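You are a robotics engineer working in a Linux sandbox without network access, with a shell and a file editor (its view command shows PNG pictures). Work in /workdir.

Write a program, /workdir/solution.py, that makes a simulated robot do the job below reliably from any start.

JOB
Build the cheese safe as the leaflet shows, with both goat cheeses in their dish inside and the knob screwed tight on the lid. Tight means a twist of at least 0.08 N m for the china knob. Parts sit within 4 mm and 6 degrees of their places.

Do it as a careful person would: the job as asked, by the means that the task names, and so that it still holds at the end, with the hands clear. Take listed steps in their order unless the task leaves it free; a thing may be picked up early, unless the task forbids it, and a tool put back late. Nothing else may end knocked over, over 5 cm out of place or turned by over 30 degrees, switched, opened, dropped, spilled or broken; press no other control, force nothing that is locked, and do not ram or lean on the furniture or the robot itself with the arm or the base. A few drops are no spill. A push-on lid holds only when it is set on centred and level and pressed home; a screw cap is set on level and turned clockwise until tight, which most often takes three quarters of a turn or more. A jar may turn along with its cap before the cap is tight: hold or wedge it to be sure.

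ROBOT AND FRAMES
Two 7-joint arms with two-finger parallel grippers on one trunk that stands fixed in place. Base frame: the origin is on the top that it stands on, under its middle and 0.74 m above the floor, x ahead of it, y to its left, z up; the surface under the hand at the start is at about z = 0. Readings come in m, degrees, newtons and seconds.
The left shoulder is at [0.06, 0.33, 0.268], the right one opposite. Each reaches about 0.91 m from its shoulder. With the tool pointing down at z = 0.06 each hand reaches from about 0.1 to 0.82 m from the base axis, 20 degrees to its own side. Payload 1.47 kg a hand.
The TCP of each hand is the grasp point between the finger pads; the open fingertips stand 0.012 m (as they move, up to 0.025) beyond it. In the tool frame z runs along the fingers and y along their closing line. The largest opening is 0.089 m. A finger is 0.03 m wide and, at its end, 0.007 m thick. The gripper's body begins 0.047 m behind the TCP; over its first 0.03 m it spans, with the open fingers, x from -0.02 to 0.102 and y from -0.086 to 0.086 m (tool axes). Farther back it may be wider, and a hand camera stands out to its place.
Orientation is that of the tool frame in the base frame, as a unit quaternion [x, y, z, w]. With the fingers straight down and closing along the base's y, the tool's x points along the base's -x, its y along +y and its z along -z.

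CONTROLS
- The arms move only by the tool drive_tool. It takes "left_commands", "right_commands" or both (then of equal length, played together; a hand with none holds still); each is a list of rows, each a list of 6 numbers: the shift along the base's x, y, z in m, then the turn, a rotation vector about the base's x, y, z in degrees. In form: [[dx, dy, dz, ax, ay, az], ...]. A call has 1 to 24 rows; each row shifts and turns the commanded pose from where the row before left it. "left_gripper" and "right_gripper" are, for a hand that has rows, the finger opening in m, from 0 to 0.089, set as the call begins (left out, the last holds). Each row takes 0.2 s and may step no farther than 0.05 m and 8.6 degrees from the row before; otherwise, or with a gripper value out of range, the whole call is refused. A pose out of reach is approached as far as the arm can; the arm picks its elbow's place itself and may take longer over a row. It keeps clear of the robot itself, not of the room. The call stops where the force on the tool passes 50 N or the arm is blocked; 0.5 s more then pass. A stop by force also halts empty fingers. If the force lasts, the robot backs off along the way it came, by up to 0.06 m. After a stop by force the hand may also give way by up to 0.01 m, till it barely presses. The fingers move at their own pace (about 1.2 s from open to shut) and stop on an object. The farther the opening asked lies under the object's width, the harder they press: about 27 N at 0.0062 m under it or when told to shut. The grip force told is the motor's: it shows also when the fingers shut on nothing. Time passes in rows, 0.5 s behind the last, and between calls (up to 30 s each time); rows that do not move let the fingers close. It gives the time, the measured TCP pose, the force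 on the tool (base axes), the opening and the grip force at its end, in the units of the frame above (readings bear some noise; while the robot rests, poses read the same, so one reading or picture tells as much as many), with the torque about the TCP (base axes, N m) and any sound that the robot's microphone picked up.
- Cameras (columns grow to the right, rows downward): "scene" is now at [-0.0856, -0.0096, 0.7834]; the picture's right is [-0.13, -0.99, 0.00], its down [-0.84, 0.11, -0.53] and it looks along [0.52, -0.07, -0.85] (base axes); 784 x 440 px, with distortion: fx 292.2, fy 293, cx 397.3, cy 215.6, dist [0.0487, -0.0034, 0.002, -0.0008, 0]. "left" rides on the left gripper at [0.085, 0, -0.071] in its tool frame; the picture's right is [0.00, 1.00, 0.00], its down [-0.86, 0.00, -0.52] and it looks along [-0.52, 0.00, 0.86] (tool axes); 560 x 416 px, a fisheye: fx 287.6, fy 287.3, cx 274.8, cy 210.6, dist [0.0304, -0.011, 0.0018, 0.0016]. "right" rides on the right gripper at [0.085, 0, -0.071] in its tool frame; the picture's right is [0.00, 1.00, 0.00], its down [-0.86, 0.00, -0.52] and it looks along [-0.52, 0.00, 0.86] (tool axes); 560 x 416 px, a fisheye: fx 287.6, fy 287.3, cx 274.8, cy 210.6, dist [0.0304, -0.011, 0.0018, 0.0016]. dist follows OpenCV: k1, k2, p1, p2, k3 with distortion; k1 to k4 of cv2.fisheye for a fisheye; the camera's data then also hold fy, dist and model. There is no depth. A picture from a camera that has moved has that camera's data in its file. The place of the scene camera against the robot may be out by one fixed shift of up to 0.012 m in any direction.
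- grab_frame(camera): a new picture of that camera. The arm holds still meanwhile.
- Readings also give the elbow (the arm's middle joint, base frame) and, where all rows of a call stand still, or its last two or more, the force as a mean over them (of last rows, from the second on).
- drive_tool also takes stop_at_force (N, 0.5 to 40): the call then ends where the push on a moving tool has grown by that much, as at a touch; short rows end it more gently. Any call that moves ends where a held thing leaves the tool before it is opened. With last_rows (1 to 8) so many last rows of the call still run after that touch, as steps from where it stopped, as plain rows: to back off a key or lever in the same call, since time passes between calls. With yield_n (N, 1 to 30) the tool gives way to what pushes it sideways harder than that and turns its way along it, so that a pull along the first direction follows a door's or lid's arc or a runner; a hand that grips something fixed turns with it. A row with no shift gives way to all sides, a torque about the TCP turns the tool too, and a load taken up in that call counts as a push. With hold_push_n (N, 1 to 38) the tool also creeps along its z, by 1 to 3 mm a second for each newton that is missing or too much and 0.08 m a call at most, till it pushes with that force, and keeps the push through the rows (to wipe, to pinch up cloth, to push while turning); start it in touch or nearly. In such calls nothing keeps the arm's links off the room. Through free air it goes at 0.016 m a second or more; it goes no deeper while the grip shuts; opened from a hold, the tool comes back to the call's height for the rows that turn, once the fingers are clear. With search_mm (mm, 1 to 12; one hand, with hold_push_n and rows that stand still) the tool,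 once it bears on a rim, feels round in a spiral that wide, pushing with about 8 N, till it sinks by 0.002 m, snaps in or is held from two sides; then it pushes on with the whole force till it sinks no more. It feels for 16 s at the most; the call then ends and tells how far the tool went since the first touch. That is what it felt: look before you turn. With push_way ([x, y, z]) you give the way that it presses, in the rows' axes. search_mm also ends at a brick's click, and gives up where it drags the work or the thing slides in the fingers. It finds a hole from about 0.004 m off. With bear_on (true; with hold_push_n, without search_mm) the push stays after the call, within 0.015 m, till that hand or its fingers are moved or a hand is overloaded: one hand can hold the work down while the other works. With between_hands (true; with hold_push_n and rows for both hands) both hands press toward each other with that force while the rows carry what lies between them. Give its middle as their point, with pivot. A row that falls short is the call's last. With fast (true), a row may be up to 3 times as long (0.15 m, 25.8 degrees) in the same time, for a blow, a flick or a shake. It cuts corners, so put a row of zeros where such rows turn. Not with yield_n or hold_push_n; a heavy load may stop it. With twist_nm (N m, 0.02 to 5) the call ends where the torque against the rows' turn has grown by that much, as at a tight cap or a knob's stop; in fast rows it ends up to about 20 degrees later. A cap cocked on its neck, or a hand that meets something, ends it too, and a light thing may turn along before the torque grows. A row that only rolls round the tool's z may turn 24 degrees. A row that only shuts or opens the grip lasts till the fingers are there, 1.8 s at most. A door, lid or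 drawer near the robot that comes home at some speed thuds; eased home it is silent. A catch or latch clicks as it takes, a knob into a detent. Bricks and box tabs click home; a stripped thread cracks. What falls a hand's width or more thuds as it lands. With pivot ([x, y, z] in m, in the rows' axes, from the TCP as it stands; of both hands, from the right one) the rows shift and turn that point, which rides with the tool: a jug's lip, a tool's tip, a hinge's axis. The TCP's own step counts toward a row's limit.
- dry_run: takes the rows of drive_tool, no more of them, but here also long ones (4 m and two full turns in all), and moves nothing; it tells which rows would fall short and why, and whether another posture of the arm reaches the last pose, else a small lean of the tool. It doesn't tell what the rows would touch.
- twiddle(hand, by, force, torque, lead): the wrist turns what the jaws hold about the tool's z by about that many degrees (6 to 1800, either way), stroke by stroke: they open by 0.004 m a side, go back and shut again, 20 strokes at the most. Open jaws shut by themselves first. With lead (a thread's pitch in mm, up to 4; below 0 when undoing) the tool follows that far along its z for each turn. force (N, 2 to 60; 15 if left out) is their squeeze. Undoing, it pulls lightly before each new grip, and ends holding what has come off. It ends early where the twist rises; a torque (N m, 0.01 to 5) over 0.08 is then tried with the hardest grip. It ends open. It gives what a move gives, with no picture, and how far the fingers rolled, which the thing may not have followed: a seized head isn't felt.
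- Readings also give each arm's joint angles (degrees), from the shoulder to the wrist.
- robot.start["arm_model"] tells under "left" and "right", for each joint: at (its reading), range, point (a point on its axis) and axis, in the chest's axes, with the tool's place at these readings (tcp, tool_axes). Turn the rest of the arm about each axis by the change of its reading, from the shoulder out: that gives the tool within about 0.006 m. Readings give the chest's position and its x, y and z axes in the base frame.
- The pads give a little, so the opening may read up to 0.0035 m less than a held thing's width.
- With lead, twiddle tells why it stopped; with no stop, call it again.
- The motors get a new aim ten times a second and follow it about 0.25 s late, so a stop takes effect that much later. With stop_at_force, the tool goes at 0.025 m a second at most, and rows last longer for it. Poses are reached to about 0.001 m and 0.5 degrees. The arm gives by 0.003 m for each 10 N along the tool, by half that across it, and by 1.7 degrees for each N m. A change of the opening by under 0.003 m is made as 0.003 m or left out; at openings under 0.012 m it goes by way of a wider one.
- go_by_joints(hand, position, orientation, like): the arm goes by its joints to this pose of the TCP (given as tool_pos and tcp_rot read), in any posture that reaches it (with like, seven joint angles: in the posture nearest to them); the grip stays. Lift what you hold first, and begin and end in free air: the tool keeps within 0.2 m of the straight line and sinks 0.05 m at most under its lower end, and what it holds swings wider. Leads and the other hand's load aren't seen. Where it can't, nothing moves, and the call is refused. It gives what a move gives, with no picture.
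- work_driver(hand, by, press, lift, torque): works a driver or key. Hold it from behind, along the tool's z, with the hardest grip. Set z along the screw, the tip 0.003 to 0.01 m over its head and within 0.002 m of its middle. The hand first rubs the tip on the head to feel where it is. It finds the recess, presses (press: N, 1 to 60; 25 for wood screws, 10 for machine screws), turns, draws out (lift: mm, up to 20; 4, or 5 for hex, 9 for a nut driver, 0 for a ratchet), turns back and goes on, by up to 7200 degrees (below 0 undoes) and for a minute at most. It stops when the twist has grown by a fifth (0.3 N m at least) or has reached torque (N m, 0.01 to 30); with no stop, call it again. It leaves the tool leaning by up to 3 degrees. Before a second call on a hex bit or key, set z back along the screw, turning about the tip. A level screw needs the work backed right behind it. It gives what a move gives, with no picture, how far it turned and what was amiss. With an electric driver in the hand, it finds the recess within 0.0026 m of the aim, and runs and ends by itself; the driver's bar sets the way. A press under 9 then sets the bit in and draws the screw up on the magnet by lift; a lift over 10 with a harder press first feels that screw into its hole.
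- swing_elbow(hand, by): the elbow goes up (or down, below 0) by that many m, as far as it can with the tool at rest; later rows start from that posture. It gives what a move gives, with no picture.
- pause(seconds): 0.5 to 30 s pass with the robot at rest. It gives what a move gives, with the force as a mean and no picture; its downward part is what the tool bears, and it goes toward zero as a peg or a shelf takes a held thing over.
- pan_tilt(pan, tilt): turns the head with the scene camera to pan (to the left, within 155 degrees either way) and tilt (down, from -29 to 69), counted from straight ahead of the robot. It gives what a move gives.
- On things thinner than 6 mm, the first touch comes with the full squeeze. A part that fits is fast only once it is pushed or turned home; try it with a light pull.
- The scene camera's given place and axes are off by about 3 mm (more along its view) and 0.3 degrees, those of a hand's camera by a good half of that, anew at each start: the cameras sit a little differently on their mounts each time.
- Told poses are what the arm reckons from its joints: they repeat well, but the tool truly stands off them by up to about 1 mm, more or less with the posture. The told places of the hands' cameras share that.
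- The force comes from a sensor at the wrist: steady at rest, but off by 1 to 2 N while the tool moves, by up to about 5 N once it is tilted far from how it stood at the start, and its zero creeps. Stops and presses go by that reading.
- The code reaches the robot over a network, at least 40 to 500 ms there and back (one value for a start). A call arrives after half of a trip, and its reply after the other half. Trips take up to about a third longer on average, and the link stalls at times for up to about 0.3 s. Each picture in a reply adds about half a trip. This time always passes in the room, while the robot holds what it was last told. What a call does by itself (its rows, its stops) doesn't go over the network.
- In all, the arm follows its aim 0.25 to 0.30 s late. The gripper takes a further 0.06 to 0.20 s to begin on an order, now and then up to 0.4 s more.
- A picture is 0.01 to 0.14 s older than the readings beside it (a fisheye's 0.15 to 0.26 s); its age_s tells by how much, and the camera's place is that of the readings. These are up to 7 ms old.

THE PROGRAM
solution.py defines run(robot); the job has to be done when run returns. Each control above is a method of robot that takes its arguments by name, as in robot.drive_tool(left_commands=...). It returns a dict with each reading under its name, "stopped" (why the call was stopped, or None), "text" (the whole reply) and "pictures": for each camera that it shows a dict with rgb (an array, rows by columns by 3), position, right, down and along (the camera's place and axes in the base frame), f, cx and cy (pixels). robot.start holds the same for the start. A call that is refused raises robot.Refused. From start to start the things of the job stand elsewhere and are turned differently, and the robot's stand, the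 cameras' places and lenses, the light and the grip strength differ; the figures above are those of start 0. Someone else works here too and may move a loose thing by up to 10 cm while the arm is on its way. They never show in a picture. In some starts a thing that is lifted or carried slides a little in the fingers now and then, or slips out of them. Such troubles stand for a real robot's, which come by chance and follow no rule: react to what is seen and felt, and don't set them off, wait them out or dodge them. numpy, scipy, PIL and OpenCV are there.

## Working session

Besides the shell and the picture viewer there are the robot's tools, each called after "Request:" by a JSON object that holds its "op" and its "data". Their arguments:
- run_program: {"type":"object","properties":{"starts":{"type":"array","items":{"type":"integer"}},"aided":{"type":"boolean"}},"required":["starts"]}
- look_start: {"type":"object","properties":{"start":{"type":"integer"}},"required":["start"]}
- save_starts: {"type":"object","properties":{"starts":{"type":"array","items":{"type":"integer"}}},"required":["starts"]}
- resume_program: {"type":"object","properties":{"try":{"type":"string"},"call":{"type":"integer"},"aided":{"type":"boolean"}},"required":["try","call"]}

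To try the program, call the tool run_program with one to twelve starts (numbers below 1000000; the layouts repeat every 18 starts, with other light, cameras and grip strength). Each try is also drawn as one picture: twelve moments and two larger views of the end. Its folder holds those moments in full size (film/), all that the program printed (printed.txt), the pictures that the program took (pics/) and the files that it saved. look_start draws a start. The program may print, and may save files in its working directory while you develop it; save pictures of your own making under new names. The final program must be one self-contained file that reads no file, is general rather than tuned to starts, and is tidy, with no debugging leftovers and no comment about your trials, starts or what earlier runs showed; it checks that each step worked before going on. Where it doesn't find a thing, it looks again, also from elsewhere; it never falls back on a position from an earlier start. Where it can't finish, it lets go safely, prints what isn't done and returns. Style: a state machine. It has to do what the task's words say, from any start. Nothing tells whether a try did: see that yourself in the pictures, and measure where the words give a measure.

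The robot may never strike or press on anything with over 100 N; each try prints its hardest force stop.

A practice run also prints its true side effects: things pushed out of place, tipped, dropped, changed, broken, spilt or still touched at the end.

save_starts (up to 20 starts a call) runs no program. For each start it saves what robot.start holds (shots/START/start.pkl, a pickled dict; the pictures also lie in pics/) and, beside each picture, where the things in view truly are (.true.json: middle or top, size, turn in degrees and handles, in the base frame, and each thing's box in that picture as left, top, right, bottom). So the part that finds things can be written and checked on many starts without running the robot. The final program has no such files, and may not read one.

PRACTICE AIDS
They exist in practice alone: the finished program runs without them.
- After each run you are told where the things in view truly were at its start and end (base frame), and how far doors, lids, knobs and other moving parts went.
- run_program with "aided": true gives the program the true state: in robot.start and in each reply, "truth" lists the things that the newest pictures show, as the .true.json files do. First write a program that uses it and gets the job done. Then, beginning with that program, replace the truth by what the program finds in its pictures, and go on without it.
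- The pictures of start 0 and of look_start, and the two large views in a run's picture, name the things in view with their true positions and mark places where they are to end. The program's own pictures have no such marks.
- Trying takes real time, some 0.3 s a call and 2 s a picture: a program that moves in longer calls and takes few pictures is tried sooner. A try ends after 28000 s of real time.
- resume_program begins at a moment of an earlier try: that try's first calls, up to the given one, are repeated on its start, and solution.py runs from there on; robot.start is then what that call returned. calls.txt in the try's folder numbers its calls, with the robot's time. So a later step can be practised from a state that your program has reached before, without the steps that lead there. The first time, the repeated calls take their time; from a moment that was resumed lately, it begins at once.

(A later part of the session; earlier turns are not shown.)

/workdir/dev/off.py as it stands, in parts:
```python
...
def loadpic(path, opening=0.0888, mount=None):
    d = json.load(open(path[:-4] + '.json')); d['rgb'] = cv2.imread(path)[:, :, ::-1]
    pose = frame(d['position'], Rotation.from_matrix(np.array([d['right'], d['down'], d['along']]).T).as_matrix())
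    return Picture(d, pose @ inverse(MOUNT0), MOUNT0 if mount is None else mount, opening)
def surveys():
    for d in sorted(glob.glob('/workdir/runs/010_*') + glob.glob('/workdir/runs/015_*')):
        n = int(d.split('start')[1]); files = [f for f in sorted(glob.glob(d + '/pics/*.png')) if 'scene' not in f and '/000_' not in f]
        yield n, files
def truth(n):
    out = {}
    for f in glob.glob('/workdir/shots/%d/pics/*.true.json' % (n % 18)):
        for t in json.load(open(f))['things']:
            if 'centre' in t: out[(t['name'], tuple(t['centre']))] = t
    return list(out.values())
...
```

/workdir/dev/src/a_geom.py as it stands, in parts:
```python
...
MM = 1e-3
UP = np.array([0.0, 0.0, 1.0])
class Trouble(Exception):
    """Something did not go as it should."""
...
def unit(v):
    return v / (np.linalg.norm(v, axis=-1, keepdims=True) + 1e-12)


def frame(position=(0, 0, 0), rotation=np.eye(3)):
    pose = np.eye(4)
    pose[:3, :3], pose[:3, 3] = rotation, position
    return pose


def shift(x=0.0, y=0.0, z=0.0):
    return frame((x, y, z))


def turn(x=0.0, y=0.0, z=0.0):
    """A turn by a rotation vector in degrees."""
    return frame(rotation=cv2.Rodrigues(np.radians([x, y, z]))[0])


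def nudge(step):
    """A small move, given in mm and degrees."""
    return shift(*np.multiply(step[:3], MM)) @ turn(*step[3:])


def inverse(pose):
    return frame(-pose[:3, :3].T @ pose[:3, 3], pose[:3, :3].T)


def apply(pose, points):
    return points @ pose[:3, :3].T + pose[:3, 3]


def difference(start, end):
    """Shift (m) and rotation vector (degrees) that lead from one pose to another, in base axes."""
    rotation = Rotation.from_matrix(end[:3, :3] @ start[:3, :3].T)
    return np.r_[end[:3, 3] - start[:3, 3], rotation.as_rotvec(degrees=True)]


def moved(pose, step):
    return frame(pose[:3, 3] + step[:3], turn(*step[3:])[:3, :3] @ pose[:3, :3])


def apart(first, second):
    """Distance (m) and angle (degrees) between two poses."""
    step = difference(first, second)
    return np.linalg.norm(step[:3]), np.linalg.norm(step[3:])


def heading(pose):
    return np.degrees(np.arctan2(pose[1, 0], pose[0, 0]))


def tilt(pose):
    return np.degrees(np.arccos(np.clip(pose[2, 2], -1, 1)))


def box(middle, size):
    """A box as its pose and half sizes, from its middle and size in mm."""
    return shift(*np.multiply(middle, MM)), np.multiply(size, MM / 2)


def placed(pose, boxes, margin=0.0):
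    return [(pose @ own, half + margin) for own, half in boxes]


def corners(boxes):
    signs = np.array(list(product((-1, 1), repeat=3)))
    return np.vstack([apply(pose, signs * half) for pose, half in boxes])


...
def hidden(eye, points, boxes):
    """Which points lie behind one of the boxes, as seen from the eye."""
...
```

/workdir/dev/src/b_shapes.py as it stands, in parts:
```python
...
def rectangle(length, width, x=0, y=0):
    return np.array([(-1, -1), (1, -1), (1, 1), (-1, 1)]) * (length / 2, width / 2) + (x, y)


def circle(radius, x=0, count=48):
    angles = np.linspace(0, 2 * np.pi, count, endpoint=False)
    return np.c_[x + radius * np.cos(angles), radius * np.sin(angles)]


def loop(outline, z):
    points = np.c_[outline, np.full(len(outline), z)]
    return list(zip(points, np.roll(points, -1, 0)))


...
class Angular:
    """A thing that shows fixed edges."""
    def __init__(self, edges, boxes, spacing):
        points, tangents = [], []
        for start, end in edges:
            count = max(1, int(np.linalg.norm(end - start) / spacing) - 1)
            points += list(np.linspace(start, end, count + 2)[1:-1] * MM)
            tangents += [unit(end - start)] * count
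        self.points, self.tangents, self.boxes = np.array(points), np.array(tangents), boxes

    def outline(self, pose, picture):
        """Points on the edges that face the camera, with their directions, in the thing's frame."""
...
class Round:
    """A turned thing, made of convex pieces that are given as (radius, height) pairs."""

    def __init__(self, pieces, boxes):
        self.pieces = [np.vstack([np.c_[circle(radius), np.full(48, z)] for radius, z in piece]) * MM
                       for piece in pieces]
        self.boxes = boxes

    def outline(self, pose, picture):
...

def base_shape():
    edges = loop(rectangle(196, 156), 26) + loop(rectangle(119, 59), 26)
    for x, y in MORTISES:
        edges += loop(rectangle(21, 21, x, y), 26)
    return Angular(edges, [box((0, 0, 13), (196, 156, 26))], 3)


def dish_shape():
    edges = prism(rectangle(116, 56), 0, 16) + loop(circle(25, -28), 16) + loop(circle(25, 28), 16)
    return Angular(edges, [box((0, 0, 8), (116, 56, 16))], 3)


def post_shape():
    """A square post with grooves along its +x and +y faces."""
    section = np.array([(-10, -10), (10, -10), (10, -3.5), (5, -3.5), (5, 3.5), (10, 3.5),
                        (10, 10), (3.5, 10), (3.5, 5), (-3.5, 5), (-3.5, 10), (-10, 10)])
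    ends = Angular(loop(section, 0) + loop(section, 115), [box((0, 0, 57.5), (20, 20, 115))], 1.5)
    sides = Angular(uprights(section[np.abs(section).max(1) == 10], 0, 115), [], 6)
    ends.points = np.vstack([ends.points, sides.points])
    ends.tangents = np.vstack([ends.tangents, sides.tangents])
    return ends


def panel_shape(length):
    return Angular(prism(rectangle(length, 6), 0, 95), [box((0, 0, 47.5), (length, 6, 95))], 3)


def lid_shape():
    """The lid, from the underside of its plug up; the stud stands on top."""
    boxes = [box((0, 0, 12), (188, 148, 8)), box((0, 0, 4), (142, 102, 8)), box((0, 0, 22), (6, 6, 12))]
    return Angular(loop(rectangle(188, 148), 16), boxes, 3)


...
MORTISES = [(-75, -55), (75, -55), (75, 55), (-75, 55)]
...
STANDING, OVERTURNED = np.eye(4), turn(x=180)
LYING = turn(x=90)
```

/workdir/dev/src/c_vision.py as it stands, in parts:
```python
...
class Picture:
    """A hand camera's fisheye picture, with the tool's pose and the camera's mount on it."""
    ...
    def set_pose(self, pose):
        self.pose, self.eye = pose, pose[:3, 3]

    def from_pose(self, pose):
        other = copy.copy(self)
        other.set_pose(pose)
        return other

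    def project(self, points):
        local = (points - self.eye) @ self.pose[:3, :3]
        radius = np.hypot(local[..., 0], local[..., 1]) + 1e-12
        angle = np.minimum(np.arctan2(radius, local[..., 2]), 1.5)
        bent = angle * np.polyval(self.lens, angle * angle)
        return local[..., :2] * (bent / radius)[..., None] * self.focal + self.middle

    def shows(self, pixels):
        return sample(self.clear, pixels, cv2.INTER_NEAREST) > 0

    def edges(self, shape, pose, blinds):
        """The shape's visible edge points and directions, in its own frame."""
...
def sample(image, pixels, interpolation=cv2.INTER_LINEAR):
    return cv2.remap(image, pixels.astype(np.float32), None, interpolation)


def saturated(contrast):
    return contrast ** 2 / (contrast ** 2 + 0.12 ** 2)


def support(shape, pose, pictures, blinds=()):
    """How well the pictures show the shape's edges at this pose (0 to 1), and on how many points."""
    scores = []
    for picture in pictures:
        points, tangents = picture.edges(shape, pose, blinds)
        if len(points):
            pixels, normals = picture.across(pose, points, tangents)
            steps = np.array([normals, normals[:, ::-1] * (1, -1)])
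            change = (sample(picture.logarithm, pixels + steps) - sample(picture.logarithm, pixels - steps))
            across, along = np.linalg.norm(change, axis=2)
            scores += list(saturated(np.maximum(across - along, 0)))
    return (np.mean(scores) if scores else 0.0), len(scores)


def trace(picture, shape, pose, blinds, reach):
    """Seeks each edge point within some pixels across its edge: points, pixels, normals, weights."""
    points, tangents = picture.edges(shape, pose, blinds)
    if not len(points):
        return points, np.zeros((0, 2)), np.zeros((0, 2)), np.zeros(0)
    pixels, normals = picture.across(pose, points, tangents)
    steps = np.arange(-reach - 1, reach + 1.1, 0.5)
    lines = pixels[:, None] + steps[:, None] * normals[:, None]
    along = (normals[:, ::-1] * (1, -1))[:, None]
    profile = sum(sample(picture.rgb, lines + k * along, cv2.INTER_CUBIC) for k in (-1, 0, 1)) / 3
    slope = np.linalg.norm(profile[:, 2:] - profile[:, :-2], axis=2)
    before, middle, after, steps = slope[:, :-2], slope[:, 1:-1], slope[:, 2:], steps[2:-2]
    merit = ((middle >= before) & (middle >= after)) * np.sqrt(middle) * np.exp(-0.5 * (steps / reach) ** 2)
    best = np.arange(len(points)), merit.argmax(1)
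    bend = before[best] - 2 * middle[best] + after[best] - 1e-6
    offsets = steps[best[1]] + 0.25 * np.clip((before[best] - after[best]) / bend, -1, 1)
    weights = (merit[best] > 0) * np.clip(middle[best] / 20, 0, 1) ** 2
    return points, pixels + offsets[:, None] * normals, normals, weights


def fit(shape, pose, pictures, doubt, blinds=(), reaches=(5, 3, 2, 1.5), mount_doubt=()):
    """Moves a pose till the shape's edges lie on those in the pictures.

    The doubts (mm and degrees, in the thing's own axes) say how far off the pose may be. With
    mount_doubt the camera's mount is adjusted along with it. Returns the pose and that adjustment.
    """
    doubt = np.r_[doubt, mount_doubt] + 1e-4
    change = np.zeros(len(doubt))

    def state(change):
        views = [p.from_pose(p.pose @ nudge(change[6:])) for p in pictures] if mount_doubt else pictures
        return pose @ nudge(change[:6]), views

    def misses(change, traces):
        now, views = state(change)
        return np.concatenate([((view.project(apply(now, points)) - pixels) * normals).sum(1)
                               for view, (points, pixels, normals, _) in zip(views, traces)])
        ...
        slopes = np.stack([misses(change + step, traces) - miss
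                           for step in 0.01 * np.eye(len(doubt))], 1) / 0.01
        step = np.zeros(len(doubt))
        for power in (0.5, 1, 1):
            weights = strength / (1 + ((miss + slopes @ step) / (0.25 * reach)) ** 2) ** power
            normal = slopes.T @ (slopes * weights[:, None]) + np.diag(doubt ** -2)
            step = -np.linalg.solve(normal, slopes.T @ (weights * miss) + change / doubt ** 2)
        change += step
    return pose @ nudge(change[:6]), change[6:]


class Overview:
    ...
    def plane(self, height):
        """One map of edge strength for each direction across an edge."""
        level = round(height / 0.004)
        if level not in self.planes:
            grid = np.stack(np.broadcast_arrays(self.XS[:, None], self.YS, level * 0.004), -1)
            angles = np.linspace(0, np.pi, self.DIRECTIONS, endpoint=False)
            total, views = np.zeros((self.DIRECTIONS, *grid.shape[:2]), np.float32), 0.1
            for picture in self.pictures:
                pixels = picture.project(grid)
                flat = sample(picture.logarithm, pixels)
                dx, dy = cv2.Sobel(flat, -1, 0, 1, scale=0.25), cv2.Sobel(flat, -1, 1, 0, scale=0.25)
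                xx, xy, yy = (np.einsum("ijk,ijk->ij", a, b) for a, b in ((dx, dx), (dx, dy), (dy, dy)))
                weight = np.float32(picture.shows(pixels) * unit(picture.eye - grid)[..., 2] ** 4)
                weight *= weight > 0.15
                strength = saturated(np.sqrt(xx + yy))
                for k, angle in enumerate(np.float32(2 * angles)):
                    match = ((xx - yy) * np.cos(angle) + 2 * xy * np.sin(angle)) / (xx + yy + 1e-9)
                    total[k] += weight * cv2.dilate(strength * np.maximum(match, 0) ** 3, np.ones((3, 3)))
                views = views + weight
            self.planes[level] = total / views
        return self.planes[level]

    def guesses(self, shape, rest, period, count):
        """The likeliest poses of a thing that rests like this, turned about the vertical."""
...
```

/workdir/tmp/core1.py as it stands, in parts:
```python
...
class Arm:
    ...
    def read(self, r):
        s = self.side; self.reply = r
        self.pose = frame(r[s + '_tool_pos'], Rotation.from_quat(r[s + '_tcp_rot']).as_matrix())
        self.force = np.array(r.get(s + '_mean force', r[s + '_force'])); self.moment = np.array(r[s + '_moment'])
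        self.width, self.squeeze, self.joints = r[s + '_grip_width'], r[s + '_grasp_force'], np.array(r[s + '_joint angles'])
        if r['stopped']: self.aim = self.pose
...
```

```bash
cd /workdir && cat > tmp/t.py <<'E'
exec(open('dev/off.py').read())
ims=[]
for n,files in surveys():
    if n%18 not in (0,4,7,9,10,14): continue
    pics=[loadpic(f) for f in files]
    xs=np.arange(-0.12,0.72,.002); ys=np.arange(-0.72,0.66,.002)
    g=np.stack(np.broadcast_arrays(xs[:,None],ys,0.0),-1); tot=0;W=1e-9
    for p in pics:
        px=p.project(g); w=p.shows(px)*unit(p.eye-g)[...,2]**30
        tot=tot+sample(p.rgb,px)*w[...,None]; W=W+w
    im=(tot/W[...,None]).clip(0,255).astype(np.uint8)[:,:,::-1].copy()
    for x in np.arange(0,.71,.1): im[int((x+.12)/.002),::4]=(0,255,0)
    for y in np.arange(-.7,.61,.1): im[::4,int((y+.72)/.002)]=(0,255,0)
    im[60,::2]=(0,255,255); im[::2,360]=(0,255,255)
    cv2.putText(im,str(n%18),(5,25),0,.8,(0,255,255),2); ims.append(im)
cv2.imwrite('tmp/a.png',np.vstack([np.hstack(ims[i:i+2]) for i in (0,2,4)]))
E
python tmp/t.py
```

```text
(no output)
```

View /workdir/tmp/a.png

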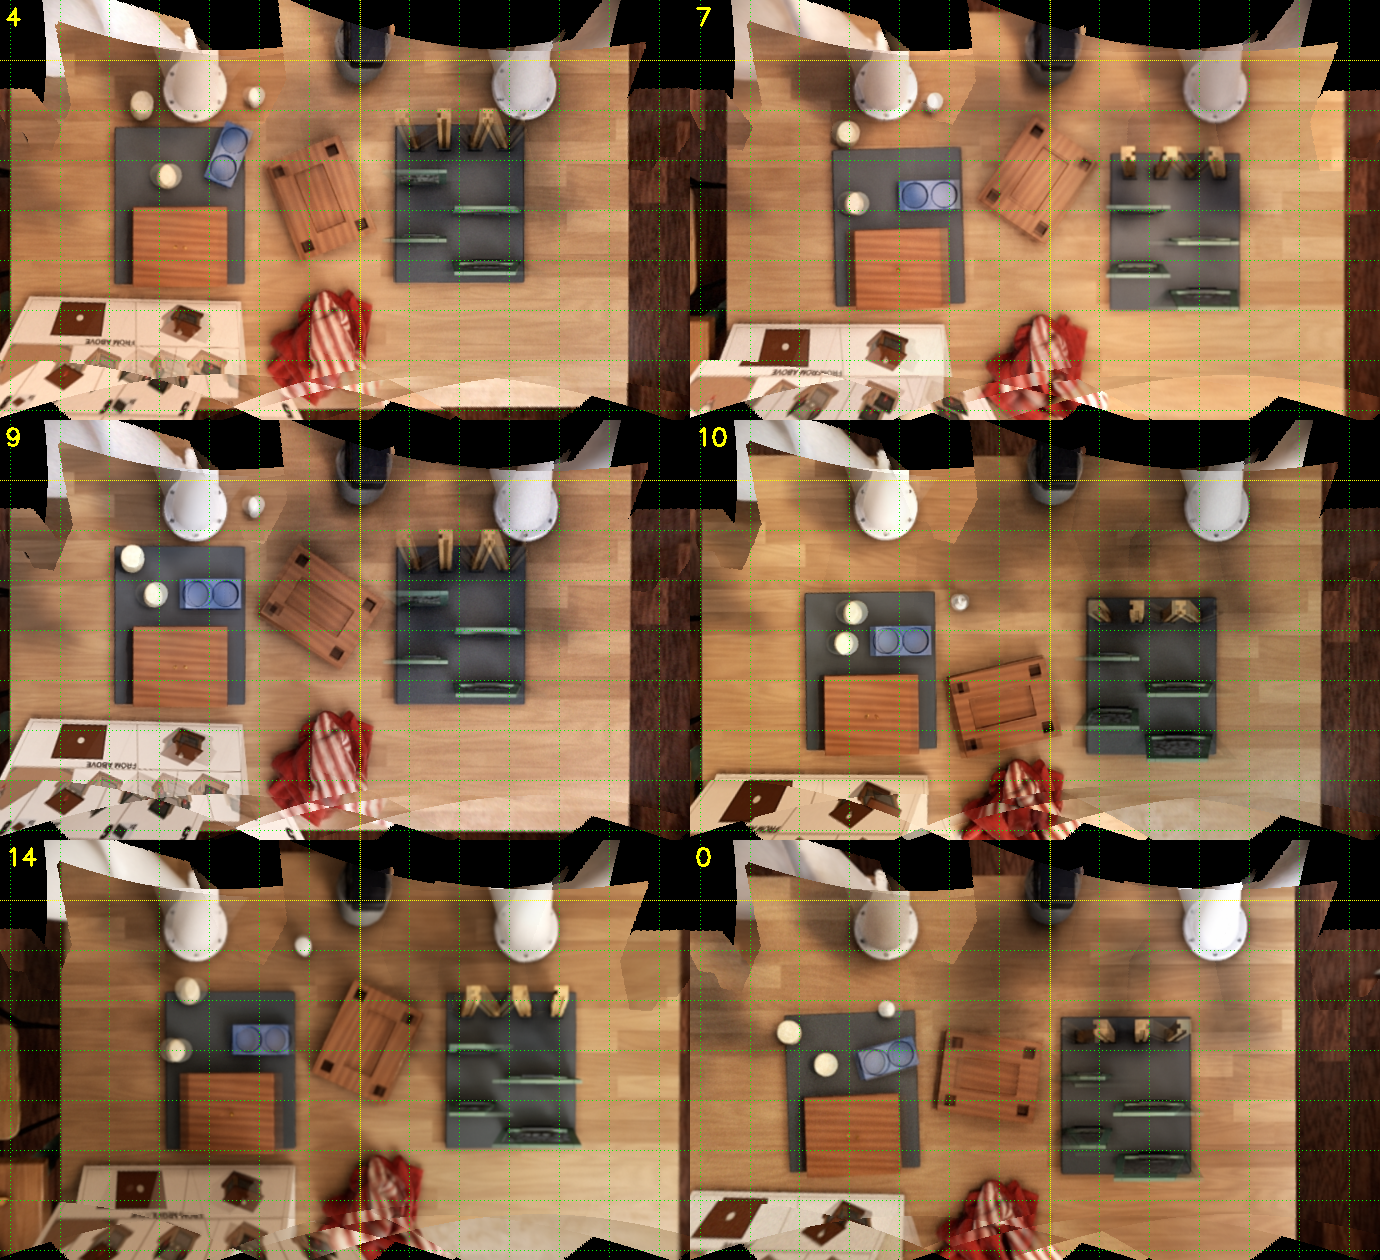

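```bash
cd /workdir
python - <<'E'
import re
p='/workdir/dev/src/b_shapes.py'; s=open(p).read()
s=s.replace('''        self.points, self.tangents, self.boxes = np.array(points), np.array(tangents), boxes
''','''        self.points, self.tangents, self.boxes = np.array(points), np.array(tangents), boxes
        self.hull = corners(boxes) if boxes else self.points
''')
s=s.replace('''    def __init__(self, pieces, boxes):
        self.pieces = [np.vstack([np.c_[circle(radius), np.full(48, z)] for radius, z in piece]) * MM
                       for piece in pieces]
        self.boxes = boxes
''','''    def __init__(self, pieces, boxes):
        self.pieces = [np.vstack([np.c_[circle(radius), np.full(48, z)] for radius, z in piece]) * MM
                       for piece in pieces]
        self.boxes, self.hull = boxes, np.vstack(self.pieces)
''')
s=s.replace('''def base_shape():''','''def drum(diameter, low, high):
    """Boxes that together come close to a cylinder."""
    plank = [box((0, 0, (low + high) / 2), (diameter, 0.41 * diameter, high - low))]
    return [placed(turn(z=angle), plank)[0] for angle in (0, 45, 90, 135)]


def board_shape():
    return Angular(loop(rectangle(310, 260), 10), [box((0, 0, 5), (310, 260, 10))], 6)


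def base_shape():''')
s=s.replace('''def post_shape():''','''def cheese_shape():
    upper = [(21.3, 29.5), (20.7, 31.8), (19.1, 33.4), (16.8, 34)]
    return Round([upper + [(22, 17)] + [(radius, 34 - z) for radius, z in upper]], drum(44, 0, 34))


def knob_shape():
    head, neck = [(9.7, 13.5), (15, 18), (15, 28), (14, 30), (12, 31)], [(9.7, 0), (9.7, 13.5)]
    return Round([head, neck], drum(30, 16, 31) + drum(19, 0, 16))


def post_shape():''')
open(p,'w').write(s)
E
cat > dev/src/d_world.py <<'E'
# ---------------------------------------------------------------- the parts and their places

@dataclass(eq=False)
class Kind:
    """A kind of thing, and how it is held and put in. Measures are in mm and degrees."""
    name: str
    shape: object
    count: int
    period: int             # it looks the same after this turn about its axis; 0 if it is round
    rests: tuple            # how it may stand or lie, the usual way first
    flip: object = None     # a turn upside down that leaves it looking the same
    ways: int = 180         # the turn from one way of gripping it to the next
    pinch: float = 0        # where the pads bear, above its foot
    reach: float = 0        # how far the fingertips go beyond that
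    width: float = 0        # its width between the pads
    closing: float = 0      # the opening to ask for to hold it
    depth: float = 0        # how far it sinks into its place
    play: float = 0         # how far it can shift in its place

    @property
    def opening(self):
        return self.width + 18

    def likenesses(self, pose, step=30):
        """All poses that cannot be told from this one."""
        poses = [pose @ turn(z=angle) for angle in range(0, 360, self.period or step)]
        return poses if self.flip is None else poses + [other @ self.flip for other in poses]


BOARD = Kind("board", board_shape(), 2, 180, (STANDING,))
BASE = Kind("base", base_shape(), 1, 180, (STANDING,))
DISH = Kind("dish", dish_shape(), 1, 180, (STANDING,),
            pinch=11, reach=4, width=56, closing=50, depth=5, play=3)
CHEESE = Kind("cheese", cheese_shape(), 2, 0, (STANDING, turn(y=25), turn(y=90)), shift(z=34 * MM) @ OVERTURNED,
              ways=30, pinch=17, reach=7, width=44, closing=41.8, depth=7, play=6)
POST = Kind("post", post_shape(), 4, 360, (STANDING, turn(x=90), turn(x=-90)),
            shift(z=115 * MM) @ turn(z=90) @ OVERTURNED,
            ways=90, pinch=88, reach=14, width=20, closing=12, depth=20, play=1)
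LONG_PANEL, SHORT_PANEL = (
    Kind(name, panel_shape(length), 2, 180, (STANDING, LYING), shift(z=95 * MM) @ OVERTURNED,
         pinch=83, reach=14, width=6, closing=0, depth=95, play=1)
    for name, length in (("long panel", 138), ("short panel", 98)))
LID = Kind("lid", lid_shape(), 1, 180, (STANDING,),
           ways=30, pinch=23, reach=5, width=6, closing=0, depth=8, play=2)
KNOB = Kind("knob", knob_shape(), 1, 0, (STANDING, OVERTURNED, turn(y=90), turn(y=115)),
            ways=30, pinch=23, reach=9, width=30, closing=24, depth=4.7, play=3)

PLACES = ([(DISH, nudge((0, 0, 21, 0, 0, 0)))]
          + [(CHEESE, nudge((x, 0, 30, 0, 0, 0))) for x in (-28, 28)]
          + [(POST, nudge((x, y, 6, 0, 0, 90 * k))) for k, (x, y) in enumerate(MORTISES)]
          + [(LONG_PANEL, nudge((0, y, 26, 0, 0, 0))) for y in (-55, 55)]
          + [(SHORT_PANEL, nudge((x, 0, 26, 0, 0, 90))) for x in (-75, 75)]
          + [(LID, nudge((0, 0, 113, 0, 0, 0))), (KNOB, nudge((0, 0, 129, 0, 0, 0)))])

SHOULDERS = {"left": np.array([0.06, 0.33]), "right": np.array([0.06, -0.33])}
TABLE = [box((300, 0, -50), (2000, 2000, 100))]
TRUNK = drum(100, 0, 400) + [column for x, y in SHOULDERS.values()
                             for column in placed(shift(x, y), drum(126, 0, 15) + drum(96, 0, 400))]


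@dataclass(eq=False)
class Thing:
    kind: Kind
    pose: np.ndarray
    place: int = None       # its index in PLACES, once it sits there

    def boxes(self, margin=0.0):
        return placed(self.pose, self.kind.shape.boxes, margin)

    def foot(self):
        return apply(self.pose, self.kind.shape.hull)[:, 2].min()

    def level(self):
        """Whether it stands or lies squarely."""
        return np.abs(self.pose[2, :3]).max() > np.cos(np.radians(1))


class World:
    """What is known of the things on the table."""

    def __init__(self):
        self.things, self.keep_out = [], []

    def all(self, kind):
        return [thing for thing in self.things if thing.kind is kind]

    def at(self, place):
        return next((thing for thing in self.things if thing.place == place), None)

    def open_places(self):
        return [place for place in range(len(PLACES)) if not self.at(place)]

    def boxes(self, *without):
        return [own for thing in self.things if thing not in without for own in thing.boxes()]

    def blinds(self, thing):
        """What may hide this thing's edges."""
        return [own for other in self.things if other is not thing and other.kind not in (BOARD, BASE, DISH)
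                for own in other.boxes(0.5 * MM)]

    def move(self, thing, pose):
        """Notes a thing's new pose; the base takes along all that sits in it."""
        if thing.kind is BASE:
            for other in self.things:
                if other.place is not None:
                    other.pose = pose @ inverse(thing.pose) @ other.pose
        thing.pose = pose

    def fence(self):
        """Keeps the hands off what lies behind the boards, and off the leaflet behind the lid's board."""
        board = min(self.all(BOARD), key=lambda thing: apart(thing.pose, self.all(LID)[0].pose)[0])
        edge = max(BOARD.likenesses(board.pose), key=lambda pose: pose[0, 0]) @ shift(0.165)
        self.keep_out = (placed(edge, [box((150, 0, 35), (300, 1200, 70))])
                         + placed(edge @ turn(y=15), [box((100, -70, 150), (200, 500, 300))]))


def resting(kind, pose, level):
    """The pose, lowered or raised till the thing's lowest point is at this level."""
    return shift(z=level - Thing(kind, pose).foot()) @ pose


def measure(kind, pose, pictures, blinds, doubt=4, free=False):
    """The pose of a thing, fitted to the pictures; unless it is free, it keeps its lean."""
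    lean = 12 if free else 0
    middle = frame(apply(pose, kind.shape.hull.mean(0)))
    spin = 4 if kind.period or tilt(pose) > 1 else 0
    return fit(kind.shape, pose, pictures, (doubt, doubt, doubt, lean, lean, max(lean, spin)), blinds, about=middle)[0]


def candidates(kind, overview, rests, levels, blinds):
    """Poses at which the pictures may show a thing of this kind, each with its support."""
    pictures, found = overview.pictures, []
    for rest, level in product(rests, levels):
        for _, pose in overview.guesses(kind.shape, resting(kind, rest, level), kind.period, 3 * kind.count + 4):
            pose = measure(kind, pose, pictures, blinds)
            found.append((support(kind.shape, pose, pictures, blinds)[0], pose))
    return found
E
python - <<'E'
p='/workdir/dev/src/c_vision.py'; s=open(p).read()
s=s.replace('''def fit(shape, pose, pictures, doubt, blinds=(), reaches=(5, 3, 2, 1.5), mount_doubt=()):
    """Moves a pose till the shape's edges lie on those in the pictures.

    The doubts (mm and degrees, in the thing's own axes) say how far off the pose may be. With
    mount_doubt the camera's mount is adjusted along with it. Returns the pose and that adjustment.
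    """
    doubt = np.r_[doubt, mount_doubt] + 1e-4
    change = np.zeros(len(doubt))
''','''def fit(shape, pose, pictures, doubt, blinds=(), about=None, reaches=(5, 3, 2, 1.5), mount_doubt=()):
    """Moves a pose till the shape's edges lie on those in the pictures.

    The doubts (mm and degrees, in the thing's axes or those of about) say how far off the pose may
    be. With mount_doubt the camera's mount is adjusted as well. Returns the pose and that adjustment.
    """
    about = pose if about is None else about
    doubt, own = np.r_[doubt, mount_doubt] + 1e-4, inverse(about) @ pose
    change = np.zeros(len(doubt))
''')
s=s.replace("        return pose @ nudge(change[:6]), views\n","        return about @ nudge(change[:6]) @ own, views\n")
s=s.replace("    return pose @ nudge(change[:6]), change[6:]\n","    return state(change)[0], change[6:]\n")
open(p,'w').write(s)
E
cat > tmp/t.py <<'E'
exec(open('dev/off.py').read())
# round things: how well do tilt hypotheses separate?
for n,files in surveys():
    pics=[loadpic(f) for f in files]
    for t in truth(n):
        kind={'goat cheese':CHEESE,'china knob':KNOB}.get(t['name'])
        if kind is None: continue
        if not t['tilt'] and n%18 not in (0,1,4,9,15,7): continue
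        mid=kind.shape.hull.mean(0); c=np.array(t['centre']); res=[]
        h=0.017 if kind is CHEESE else .0155
        t0=time.time()
        for rest in kind.rests:
            best=[]
            for az in ([0] if abs(rest[2,2])>.99 else range(0,360,60)):
                P=shift(*c)@turn(z=az)@rest@shift(z=-h)
                for _ in range(2): P=measure(kind,P,pics,(),free=abs(rest[2,2])<.99)
                best.append((support(kind.shape,P,pics)[0],tilt(P),np.degrees(np.arctan2(P[1,2],P[0,2])),np.linalg.norm(apply(P,np.array([0,0,h]))-c)*1000))
            res.append('%.2f t%3.0f a%4.0f e%.1f'%max(best))
        print(n%18,kind.name,'tilt',t['tilt'],'|',' | '.join(res),'%.1fs'%(time.time()-t0))
E
python tmp/t.py
```

```text
1 cheese tilt 0 | 0.98 t  0 a 166 e3.2 | 0.98 t  1 a-177 e3.2 | 0.96 t 94 a-101 e1.8 0.5s
1 cheese tilt 18 | 0.95 t  0 a 168 e2.7 | 0.98 t 20 a 171 e2.9 | 0.92 t114 a 163 e3.3 0.4s
1 knob tilt 0 | 0.96 t  0 a  62 e3.7 | 0.78 t180 a-166 e2.7 | 0.84 t 47 a  -2 e2.6 | 0.87 t162 a 156 e3.5 0.7s
4 cheese tilt 0 | 0.82 t  0 a  31 e1.8 | 0.83 t  9 a -27 e1.2 | 0.82 t 92 a  67 e2.2 0.4s
4 cheese tilt 0 | 0.68 t  0 a -87 e2.3 | 0.82 t  8 a-141 e3.7 | 0.77 t101 a-122 e4.2 0.4s
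4 knob tilt 0 | 0.71 t  0 a  17 e2.7 | 0.62 t180 a 167 e7.6 | 0.59 t 81 a-121 e5.8 | 0.70 t152 a 149 e4.9 0.7s
5 cheese tilt 26 | 0.84 t  0 a-159 e2.0 | 0.91 t 26 a -90 e2.9 | 0.88 t 99 a  -3 e5.1 0.4s
7 cheese tilt 0 | 0.96 t  0 a   8 e1.3 | 0.96 t  2 a  53 e1.6 | 0.89 t 88 a  79 e3.5 0.4s
7 cheese tilt 0 | 0.76 t  0 a  35 e1.3 | 0.77 t  4 a  16 e1.0 | 0.78 t107 a-108 e4.2 0.4s
7 knob tilt 0 | 0.63 t  0 a  -4 e0.9 | 0.63 t180 a 168 e16.1 | 0.71 t134 a-124 e16.2 | 0.72 t142 a-152 e14.7 0.8s
8 cheese tilt 26 | 0.94 t  0 a-140 e2.7 | 0.97 t 23 a -87 e2.4 | 0.91 t106 a  -6 e2.3 0.4s
9 cheese tilt 0 | 0.97 t  0 a  99 e2.1 | 0.97 t  1 a  65 e2.0 | 0.94 t104 a-109 e2.9 0.4s
9 cheese tilt 0 | 0.95 t  0 a  18 e2.0 | 0.95 t  1 a  26 e1.9 | 0.91 t104 a-102 e4.0 0.4s
9 knob tilt 0 | 0.86 t  0 a  94 e0.5 | 0.60 t180 a-177 e5.4 | 0.67 t 84 a-121 e7.3 | 0.72 t138 a-175 e13.3 0.7s
10 knob tilt 180 | 0.74 t  0 a 121 e7.3 | 0.88 t180 a-106 e2.1 | 0.67 t 70 a  76 e6.0 | 0.64 t147 a 111 e2.7 0.8s
12 cheese tilt 102 | 0.82 t  0 a  -0 e5.3 | 0.83 t  7 a -49 e5.1 | 0.84 t103 a -91 e5.1 0.4s
12 cheese tilt 30 | 0.80 t  0 a-171 e4.6 | 0.92 t 25 a-179 e5.0 | 0.84 t112 a-116 e5.3 0.4s
13 cheese tilt 20 | 0.89 t  0 a 176 e3.3 | 0.97 t 21 a-179 e3.0 | 0.92 t117 a 171 e3.2 0.4s
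15 cheese tilt 0 | 0.97 t  0 a-159 e4.0 | 0.97 t  1 a-126 e4.0 | 0.92 t 94 a -96 e3.5 0.4s
15 cheese tilt 0 | 0.96 t  0 a-170 e4.2 | 0.96 t  1 a-160 e4.1 | 0.95 t108 a-105 e3.4 0.4s
15 knob tilt 0 | 0.73 t  0 a -33 e3.3 | 0.52 t180 a 160 e3.4 | 0.57 t 57 a  56 e3.9 | 0.68 t144 a-151 e11.9 0.8s
0 cheese tilt 0 | 0.98 t  0 a  51 e1.3 | 0.98 t  1 a  70 e1.2 | 0.94 t104 a -92 e1.6 0.4s
0 cheese tilt 0 | 0.95 t  0 a   3 e1.4 | 0.95 t  2 a  -4 e1.5 | 0.92 t102 a -96 e2.1 0.4s
0 knob tilt 0 | 0.91 t  0 a 101 e1.0 | 0.77 t180 a 149 e15.4 | 0.78 t 48 a  58 e6.6 | 0.78 t153 a-169 e6.0 0.7s
```

```bash
cd /workdir && cat > tmp/t.py <<'E'
exec(open('dev/off.py').read())
def agreement(shape, pose, pics, blinds=()):
    s=[]
    for p in pics:
        pts,px,nn,w=trace(p,shape,pose,blinds,3)
        if len(pts): s+=list(w*np.exp(-(((p.project(apply(pose,pts))-px)*nn).sum(1)/0.7)**2))
    return np.mean(s)
for n,files in surveys():
    pics=[loadpic(f) for f in files][:3]
    for t in truth(n):
        kind={'goat cheese':CHEESE,'china knob':KNOB}.get(t['name'])
        if kind is None: continue
        if not t['tilt'] and n%18 not in (4,9,15,7): continue
        mid=kind.shape.hull.mean(0); c=np.array(t['centre']); res=[]
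        h=0.017 if kind is CHEESE else .0155
        for rest in kind.rests:
            best=[]
            for az in ([0] if abs(rest[2,2])>.99 else range(0,360,60)):
                P=shift(*c)@turn(z=az)@rest@shift(z=-h)
                for _ in range(2): P=measure(kind,P,pics,(),free=abs(rest[2,2])<.99)
                best.append((agreement(kind.shape,P,pics),tilt(P),np.degrees(np.arctan2(P[1,2],P[0,2])),np.linalg.norm(apply(P,np.array([0,0,h]))-c)*1000))
            res.append('%.2f t%3.0f a%4.0f e%.1f'%max(best))
        print(n%18,kind.name,'tilt',t['tilt'],'|',' | '.join(res))
E
python tmp/t.py
```

```text
1 cheese tilt 18 | 0.53 t  0 a 161 e4.9 | 0.94 t 18 a 176 e5.1 | 0.63 t 67 a  14 e4.3
4 cheese tilt 0 | 0.87 t  0 a  41 e1.9 | 0.88 t  1 a  44 e1.9 | 0.53 t 79 a  71 e1.3
4 cheese tilt 0 | 0.91 t  0 a  47 e2.0 | 0.92 t  3 a  20 e2.1 | 0.60 t 81 a  -3 e3.2
4 knob tilt 0 | 0.92 t  0 a  25 e2.4 | 0.46 t180 a 173 e5.2 | 0.78 t 44 a   6 e3.9 | 0.82 t145 a-164 e12.7
5 cheese tilt 26 | 0.50 t  0 a-146 e3.0 | 0.86 t 25 a -91 e2.7 | 0.56 t102 a  -3 e2.3
7 cheese tilt 0 | 0.78 t  0 a  51 e1.4 | 0.79 t  1 a  63 e1.5 | 0.44 t 94 a-106 e1.4
7 cheese tilt 0 | 0.71 t  0 a  39 e1.6 | 0.78 t  5 a  28 e1.1 | 0.45 t 89 a   2 e1.2
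7 knob tilt 0 | 0.74 t  0 a  14 e1.7 | 0.52 t180 a-175 e13.3 | 0.59 t132 a-137 e12.4 | 0.71 t143 a-169 e13.2
8 cheese tilt 26 | 0.61 t  0 a 178 e2.7 | 0.87 t 23 a -88 e3.6 | 0.59 t 74 a 174 e3.8
9 cheese tilt 0 | 0.85 t  0 a  75 e1.5 | 0.86 t  1 a  72 e1.5 | 0.56 t106 a-109 e2.2
9 cheese tilt 0 | 0.88 t  0 a  28 e1.3 | 0.89 t  2 a  39 e1.2 | 0.64 t103 a-110 e1.8
9 knob tilt 0 | 0.89 t  0 a  28 e0.3 | 0.44 t180 a-178 e6.5 | 0.68 t116 a-154 e11.0 | 0.78 t144 a-179 e14.2
10 knob tilt 180 | 0.61 t  0 a  15 e12.4 | 0.64 t180 a -78 e2.6 | 0.42 t 67 a  55 e6.8 | 0.51 t158 a 119 e6.9
12 cheese tilt 102 | 0.65 t  0 a  -8 e5.6 | 0.68 t  5 a -45 e5.6 | 0.95 t 77 a  90 e5.2
12 cheese tilt 30 | 0.46 t  0 a 177 e5.5 | 0.92 t 26 a 177 e5.3 | 0.59 t 64 a  -9 e7.6
13 cheese tilt 20 | 0.54 t  0 a 161 e3.1 | 0.76 t 20 a 179 e3.0 | 0.54 t 71 a  59 e4.5
15 cheese tilt 0 | 0.90 t  0 a 178 e4.7 | 0.92 t  1 a 177 e4.7 | 0.47 t105 a-174 e4.3
15 cheese tilt 0 | 0.92 t  0 a-173 e4.8 | 0.92 t  1 a-168 e4.7 | 0.54 t106 a-112 e4.3
15 knob tilt 0 | 0.80 t  0 a -58 e4.3 | 0.42 t180 a 173 e7.5 | 0.58 t 46 a   8 e2.3 | 0.73 t146 a-161 e12.6
```

```bash
cd /workdir && python - <<'E'
p='/workdir/dev/src/c_vision.py'; s=open(p).read()
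a=s.index('def support('); b=s.index('def trace(')
s=s[:a]+s[b:]
s=s.replace('''def fit(shape''','''def agreement(shape, pose, pictures, blinds=()):
    """The share of the shape's visible edge that the pictures show at this pose; None if it is hidden."""
    scores = []
    for picture in pictures:
        points, pixels, normals, weights = trace(picture, shape, pose, blinds, 3)
        misses = ((picture.project(apply(pose, points)) - pixels) * normals).sum(1)
        scores += list(weights * np.exp(-(misses / 0.8) ** 2))
    return np.mean(scores) if len(scores) >= 25 else None


def fit(shape''')
s=s.replace('''def saturated(contrast):
    return contrast ** 2 / (contrast ** 2 + 0.12 ** 2)


''','')
s=s.replace("strength = saturated(np.sqrt(xx + yy))","strength = (xx + yy) / (xx + yy + 0.12 ** 2)")
s=s.replace('''    def from_pose(self, pose):
        other = copy.copy(self)
        other.set_pose(pose)
        return other
''','''    def from_pose(self, pose):
        other = copy.copy(self)
        other.set_pose(pose)
        return other
''')
open(p,'w').write(s)
p='/workdir/dev/src/d_world.py'; s=open(p).read()
s=s[:s.index('def resting(')]
open(p,'w').write(s)
E
cat > dev/src/f_arm.py <<'E'
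# ---------------------------------------------------------------- an arm

def camera_pose(data):
    axes = np.array([data["right"], data["down"], data["along"]]).T
    return frame(data["position"], Rotation.from_matrix(axes).as_matrix())


class Arm:
    """One arm: where it is told to be (aim), where it is (pose), and what it feels and sees."""

    STILL = np.zeros(6)

    def __init__(self, robot, side):
        self.robot, self.side, self.shoulder = robot, side, SHOULDERS[side]
        self.outward = np.sign(self.shoulder[1])
        self.call(robot.pause, seconds=0.5)
        self.aim, self.parked = self.pose, False
        data = robot.grab_frame(camera=side)["pictures"][side]
        self.told_mount = self.mount = inverse(self.pose) @ camera_pose(data)

    def call(self, control, **arguments):
        try:
            reply = control(**arguments)
        except self.robot.Refused as refusal:
            raise Trouble(f"a move was refused ({refusal})") from refusal
        rotation = Rotation.from_quat(reply[f"{self.side}_tcp_rot"]).as_matrix()
        self.pose = frame(reply[f"{self.side}_tool_pos"], rotation)
        self.lift = reply[f"{self.side}_force"][2]
        self.width, self.squeeze = reply[f"{self.side}_grip_width"], reply[f"{self.side}_grasp_force"]
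        return reply

    def look(self):
        data = self.robot.grab_frame(camera=self.side)["pictures"][self.side]
        self.pose = camera_pose(data) @ inverse(self.told_mount)
        return Picture(data, self.pose, self.mount, self.width)

    def drive(self, rows, opening=None, guard=None):
        """Plays rows. With a guard (N) it may end at a touch, and tells whether it did."""
        options = {} if guard is None else {"stop_at_force": guard}
        if opening is not None:
            options[f"{self.side}_gripper"] = float(opening * MM)
        self.parked = False
        for first in range(0, len(rows), 24):
            batch = np.array(rows[first:first + 24])
            stop = self.call(self.robot.drive_tool, **{f"{self.side}_commands": batch.tolist()}, **options)["stopped"]
            if stop:
                self.aim = self.pose
                if guard is None or "left the tool" in stop:
                    raise Trouble(stop)
                return True
            for row in batch:
                self.aim = moved(self.aim, row)
        return False

    def follow(self, poses, step=30, rest=4, **options):
        """Goes through the poses in steps of so many mm, and comes to rest."""
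        rows = []
        for start, end in zip([self.aim, *poses], poses):
            distance, angle = apart(start, end)
            count = int(np.ceil(max(distance / (step * MM), angle / 8.4) - 1e-3))
            rows += [difference(start, end) / max(count, 1)] * count
        return self.drive(rows + [self.STILL] * rest, **options)

    def travel(self, poses, **options):
        self.follow(poses, **options)
        distance, angle = apart(self.pose, self.aim)
        if distance > 6 * MM or angle > 4:
            self.aim = self.pose
            raise Trouble(f"the {self.side} hand did not get where it was sent")

    def grip(self, opening):
        self.drive([self.STILL] * 2, opening)

    def feel(self, distance, limit):
        """Goes down a mm at a time till something bears the tool up by that force; tells whether it did."""
        for _ in range(round(distance / MM)):
            if self.lift > limit:
                break
            self.drive([np.array([0, 0, -MM, 0, 0, 0]), self.STILL])
        return self.lift > limit

    def reaches(self, poses):
        rows = [difference(start, end).tolist() for start, end in zip([self.aim, *poses], poses)]
        try:
            return "fall short" not in self.robot.dry_run(**{f"{self.side}_commands": rows})["text"]
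        except self.robot.Refused:
            return False

    def unwind(self):
        """Takes up its plain posture where it stands."""
        bearing = -self.outward * abs(self.polar(self.aim)[1])
        self.call(self.robot.go_by_joints, hand=self.side, position=self.aim[:3, 3].tolist(),
                  orientation=Rotation.from_matrix(self.aim[:3, :3]).as_quat().tolist(),
                  like=[float(bearing), 0, 0, 100, 0, 80, 0])

    def twiddle(self, **arguments):
        reply = self.call(self.robot.twiddle, hand=self.side, **arguments)
        self.aim = self.pose
        return reply

    def polar(self, pose):
        """A tool pose as radius and bearing from the shoulder, height, yaw from that bearing, and lean."""
        x, y = pose[:2, 3] - self.shoulder
        bearing = np.degrees(np.arctan2(y, x))
        lean = unit(np.cross(pose[:3, 2], UP)) * -(180 - tilt(pose)) * -1
        yaw = heading(turn(*-lean) @ pose @ DOWN)
        return np.r_[np.hypot(x, y), bearing, pose[2, 3], (yaw - bearing) % 360, apply(turn(z=-yaw), lean)[:2]]

    def unpolar(self, radius, bearing, height, yaw=180, *lean):
        return shift(*self.shoulder, height) @ turn(z=bearing) @ shift(radius) @ turn(z=yaw) @ turn(*lean) @ DOWN


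E
cat > tmp/t.py <<'E'
exec(open('dev/off.py').read())
a=Arm.__new__(Arm); a.shoulder=SHOULDERS['left']
for P in (shift(.3,.1,.1)@turn(z=100)@DOWN, shift(.3,.1,.1)@turn(z=100)@DOWN@turn(y=30), shift(.2,.4,.1)@turn(z=200)@DOWN@turn(x=20,y=-30)):
    print(a.polar(P), apart(P,a.unpolar(*a.polar(P))))
E
python tmp/t.py
```

```text
[  0.33 -43.78   0.1  143.78   0.     0.  ] (np.float64(2.7755575615628914e-17), np.float64(9.469184385972092e-15))
[  0.33 -43.78   0.1  143.78   0.    30.  ] (np.float64(2.7755575615628914e-17), np.float64(6.002406244608551e-11))
[  0.16  26.57   0.1  173.43 -20.   -30.  ] (np.float64(0.0), np.float64(6.126007675713834e-11))
```

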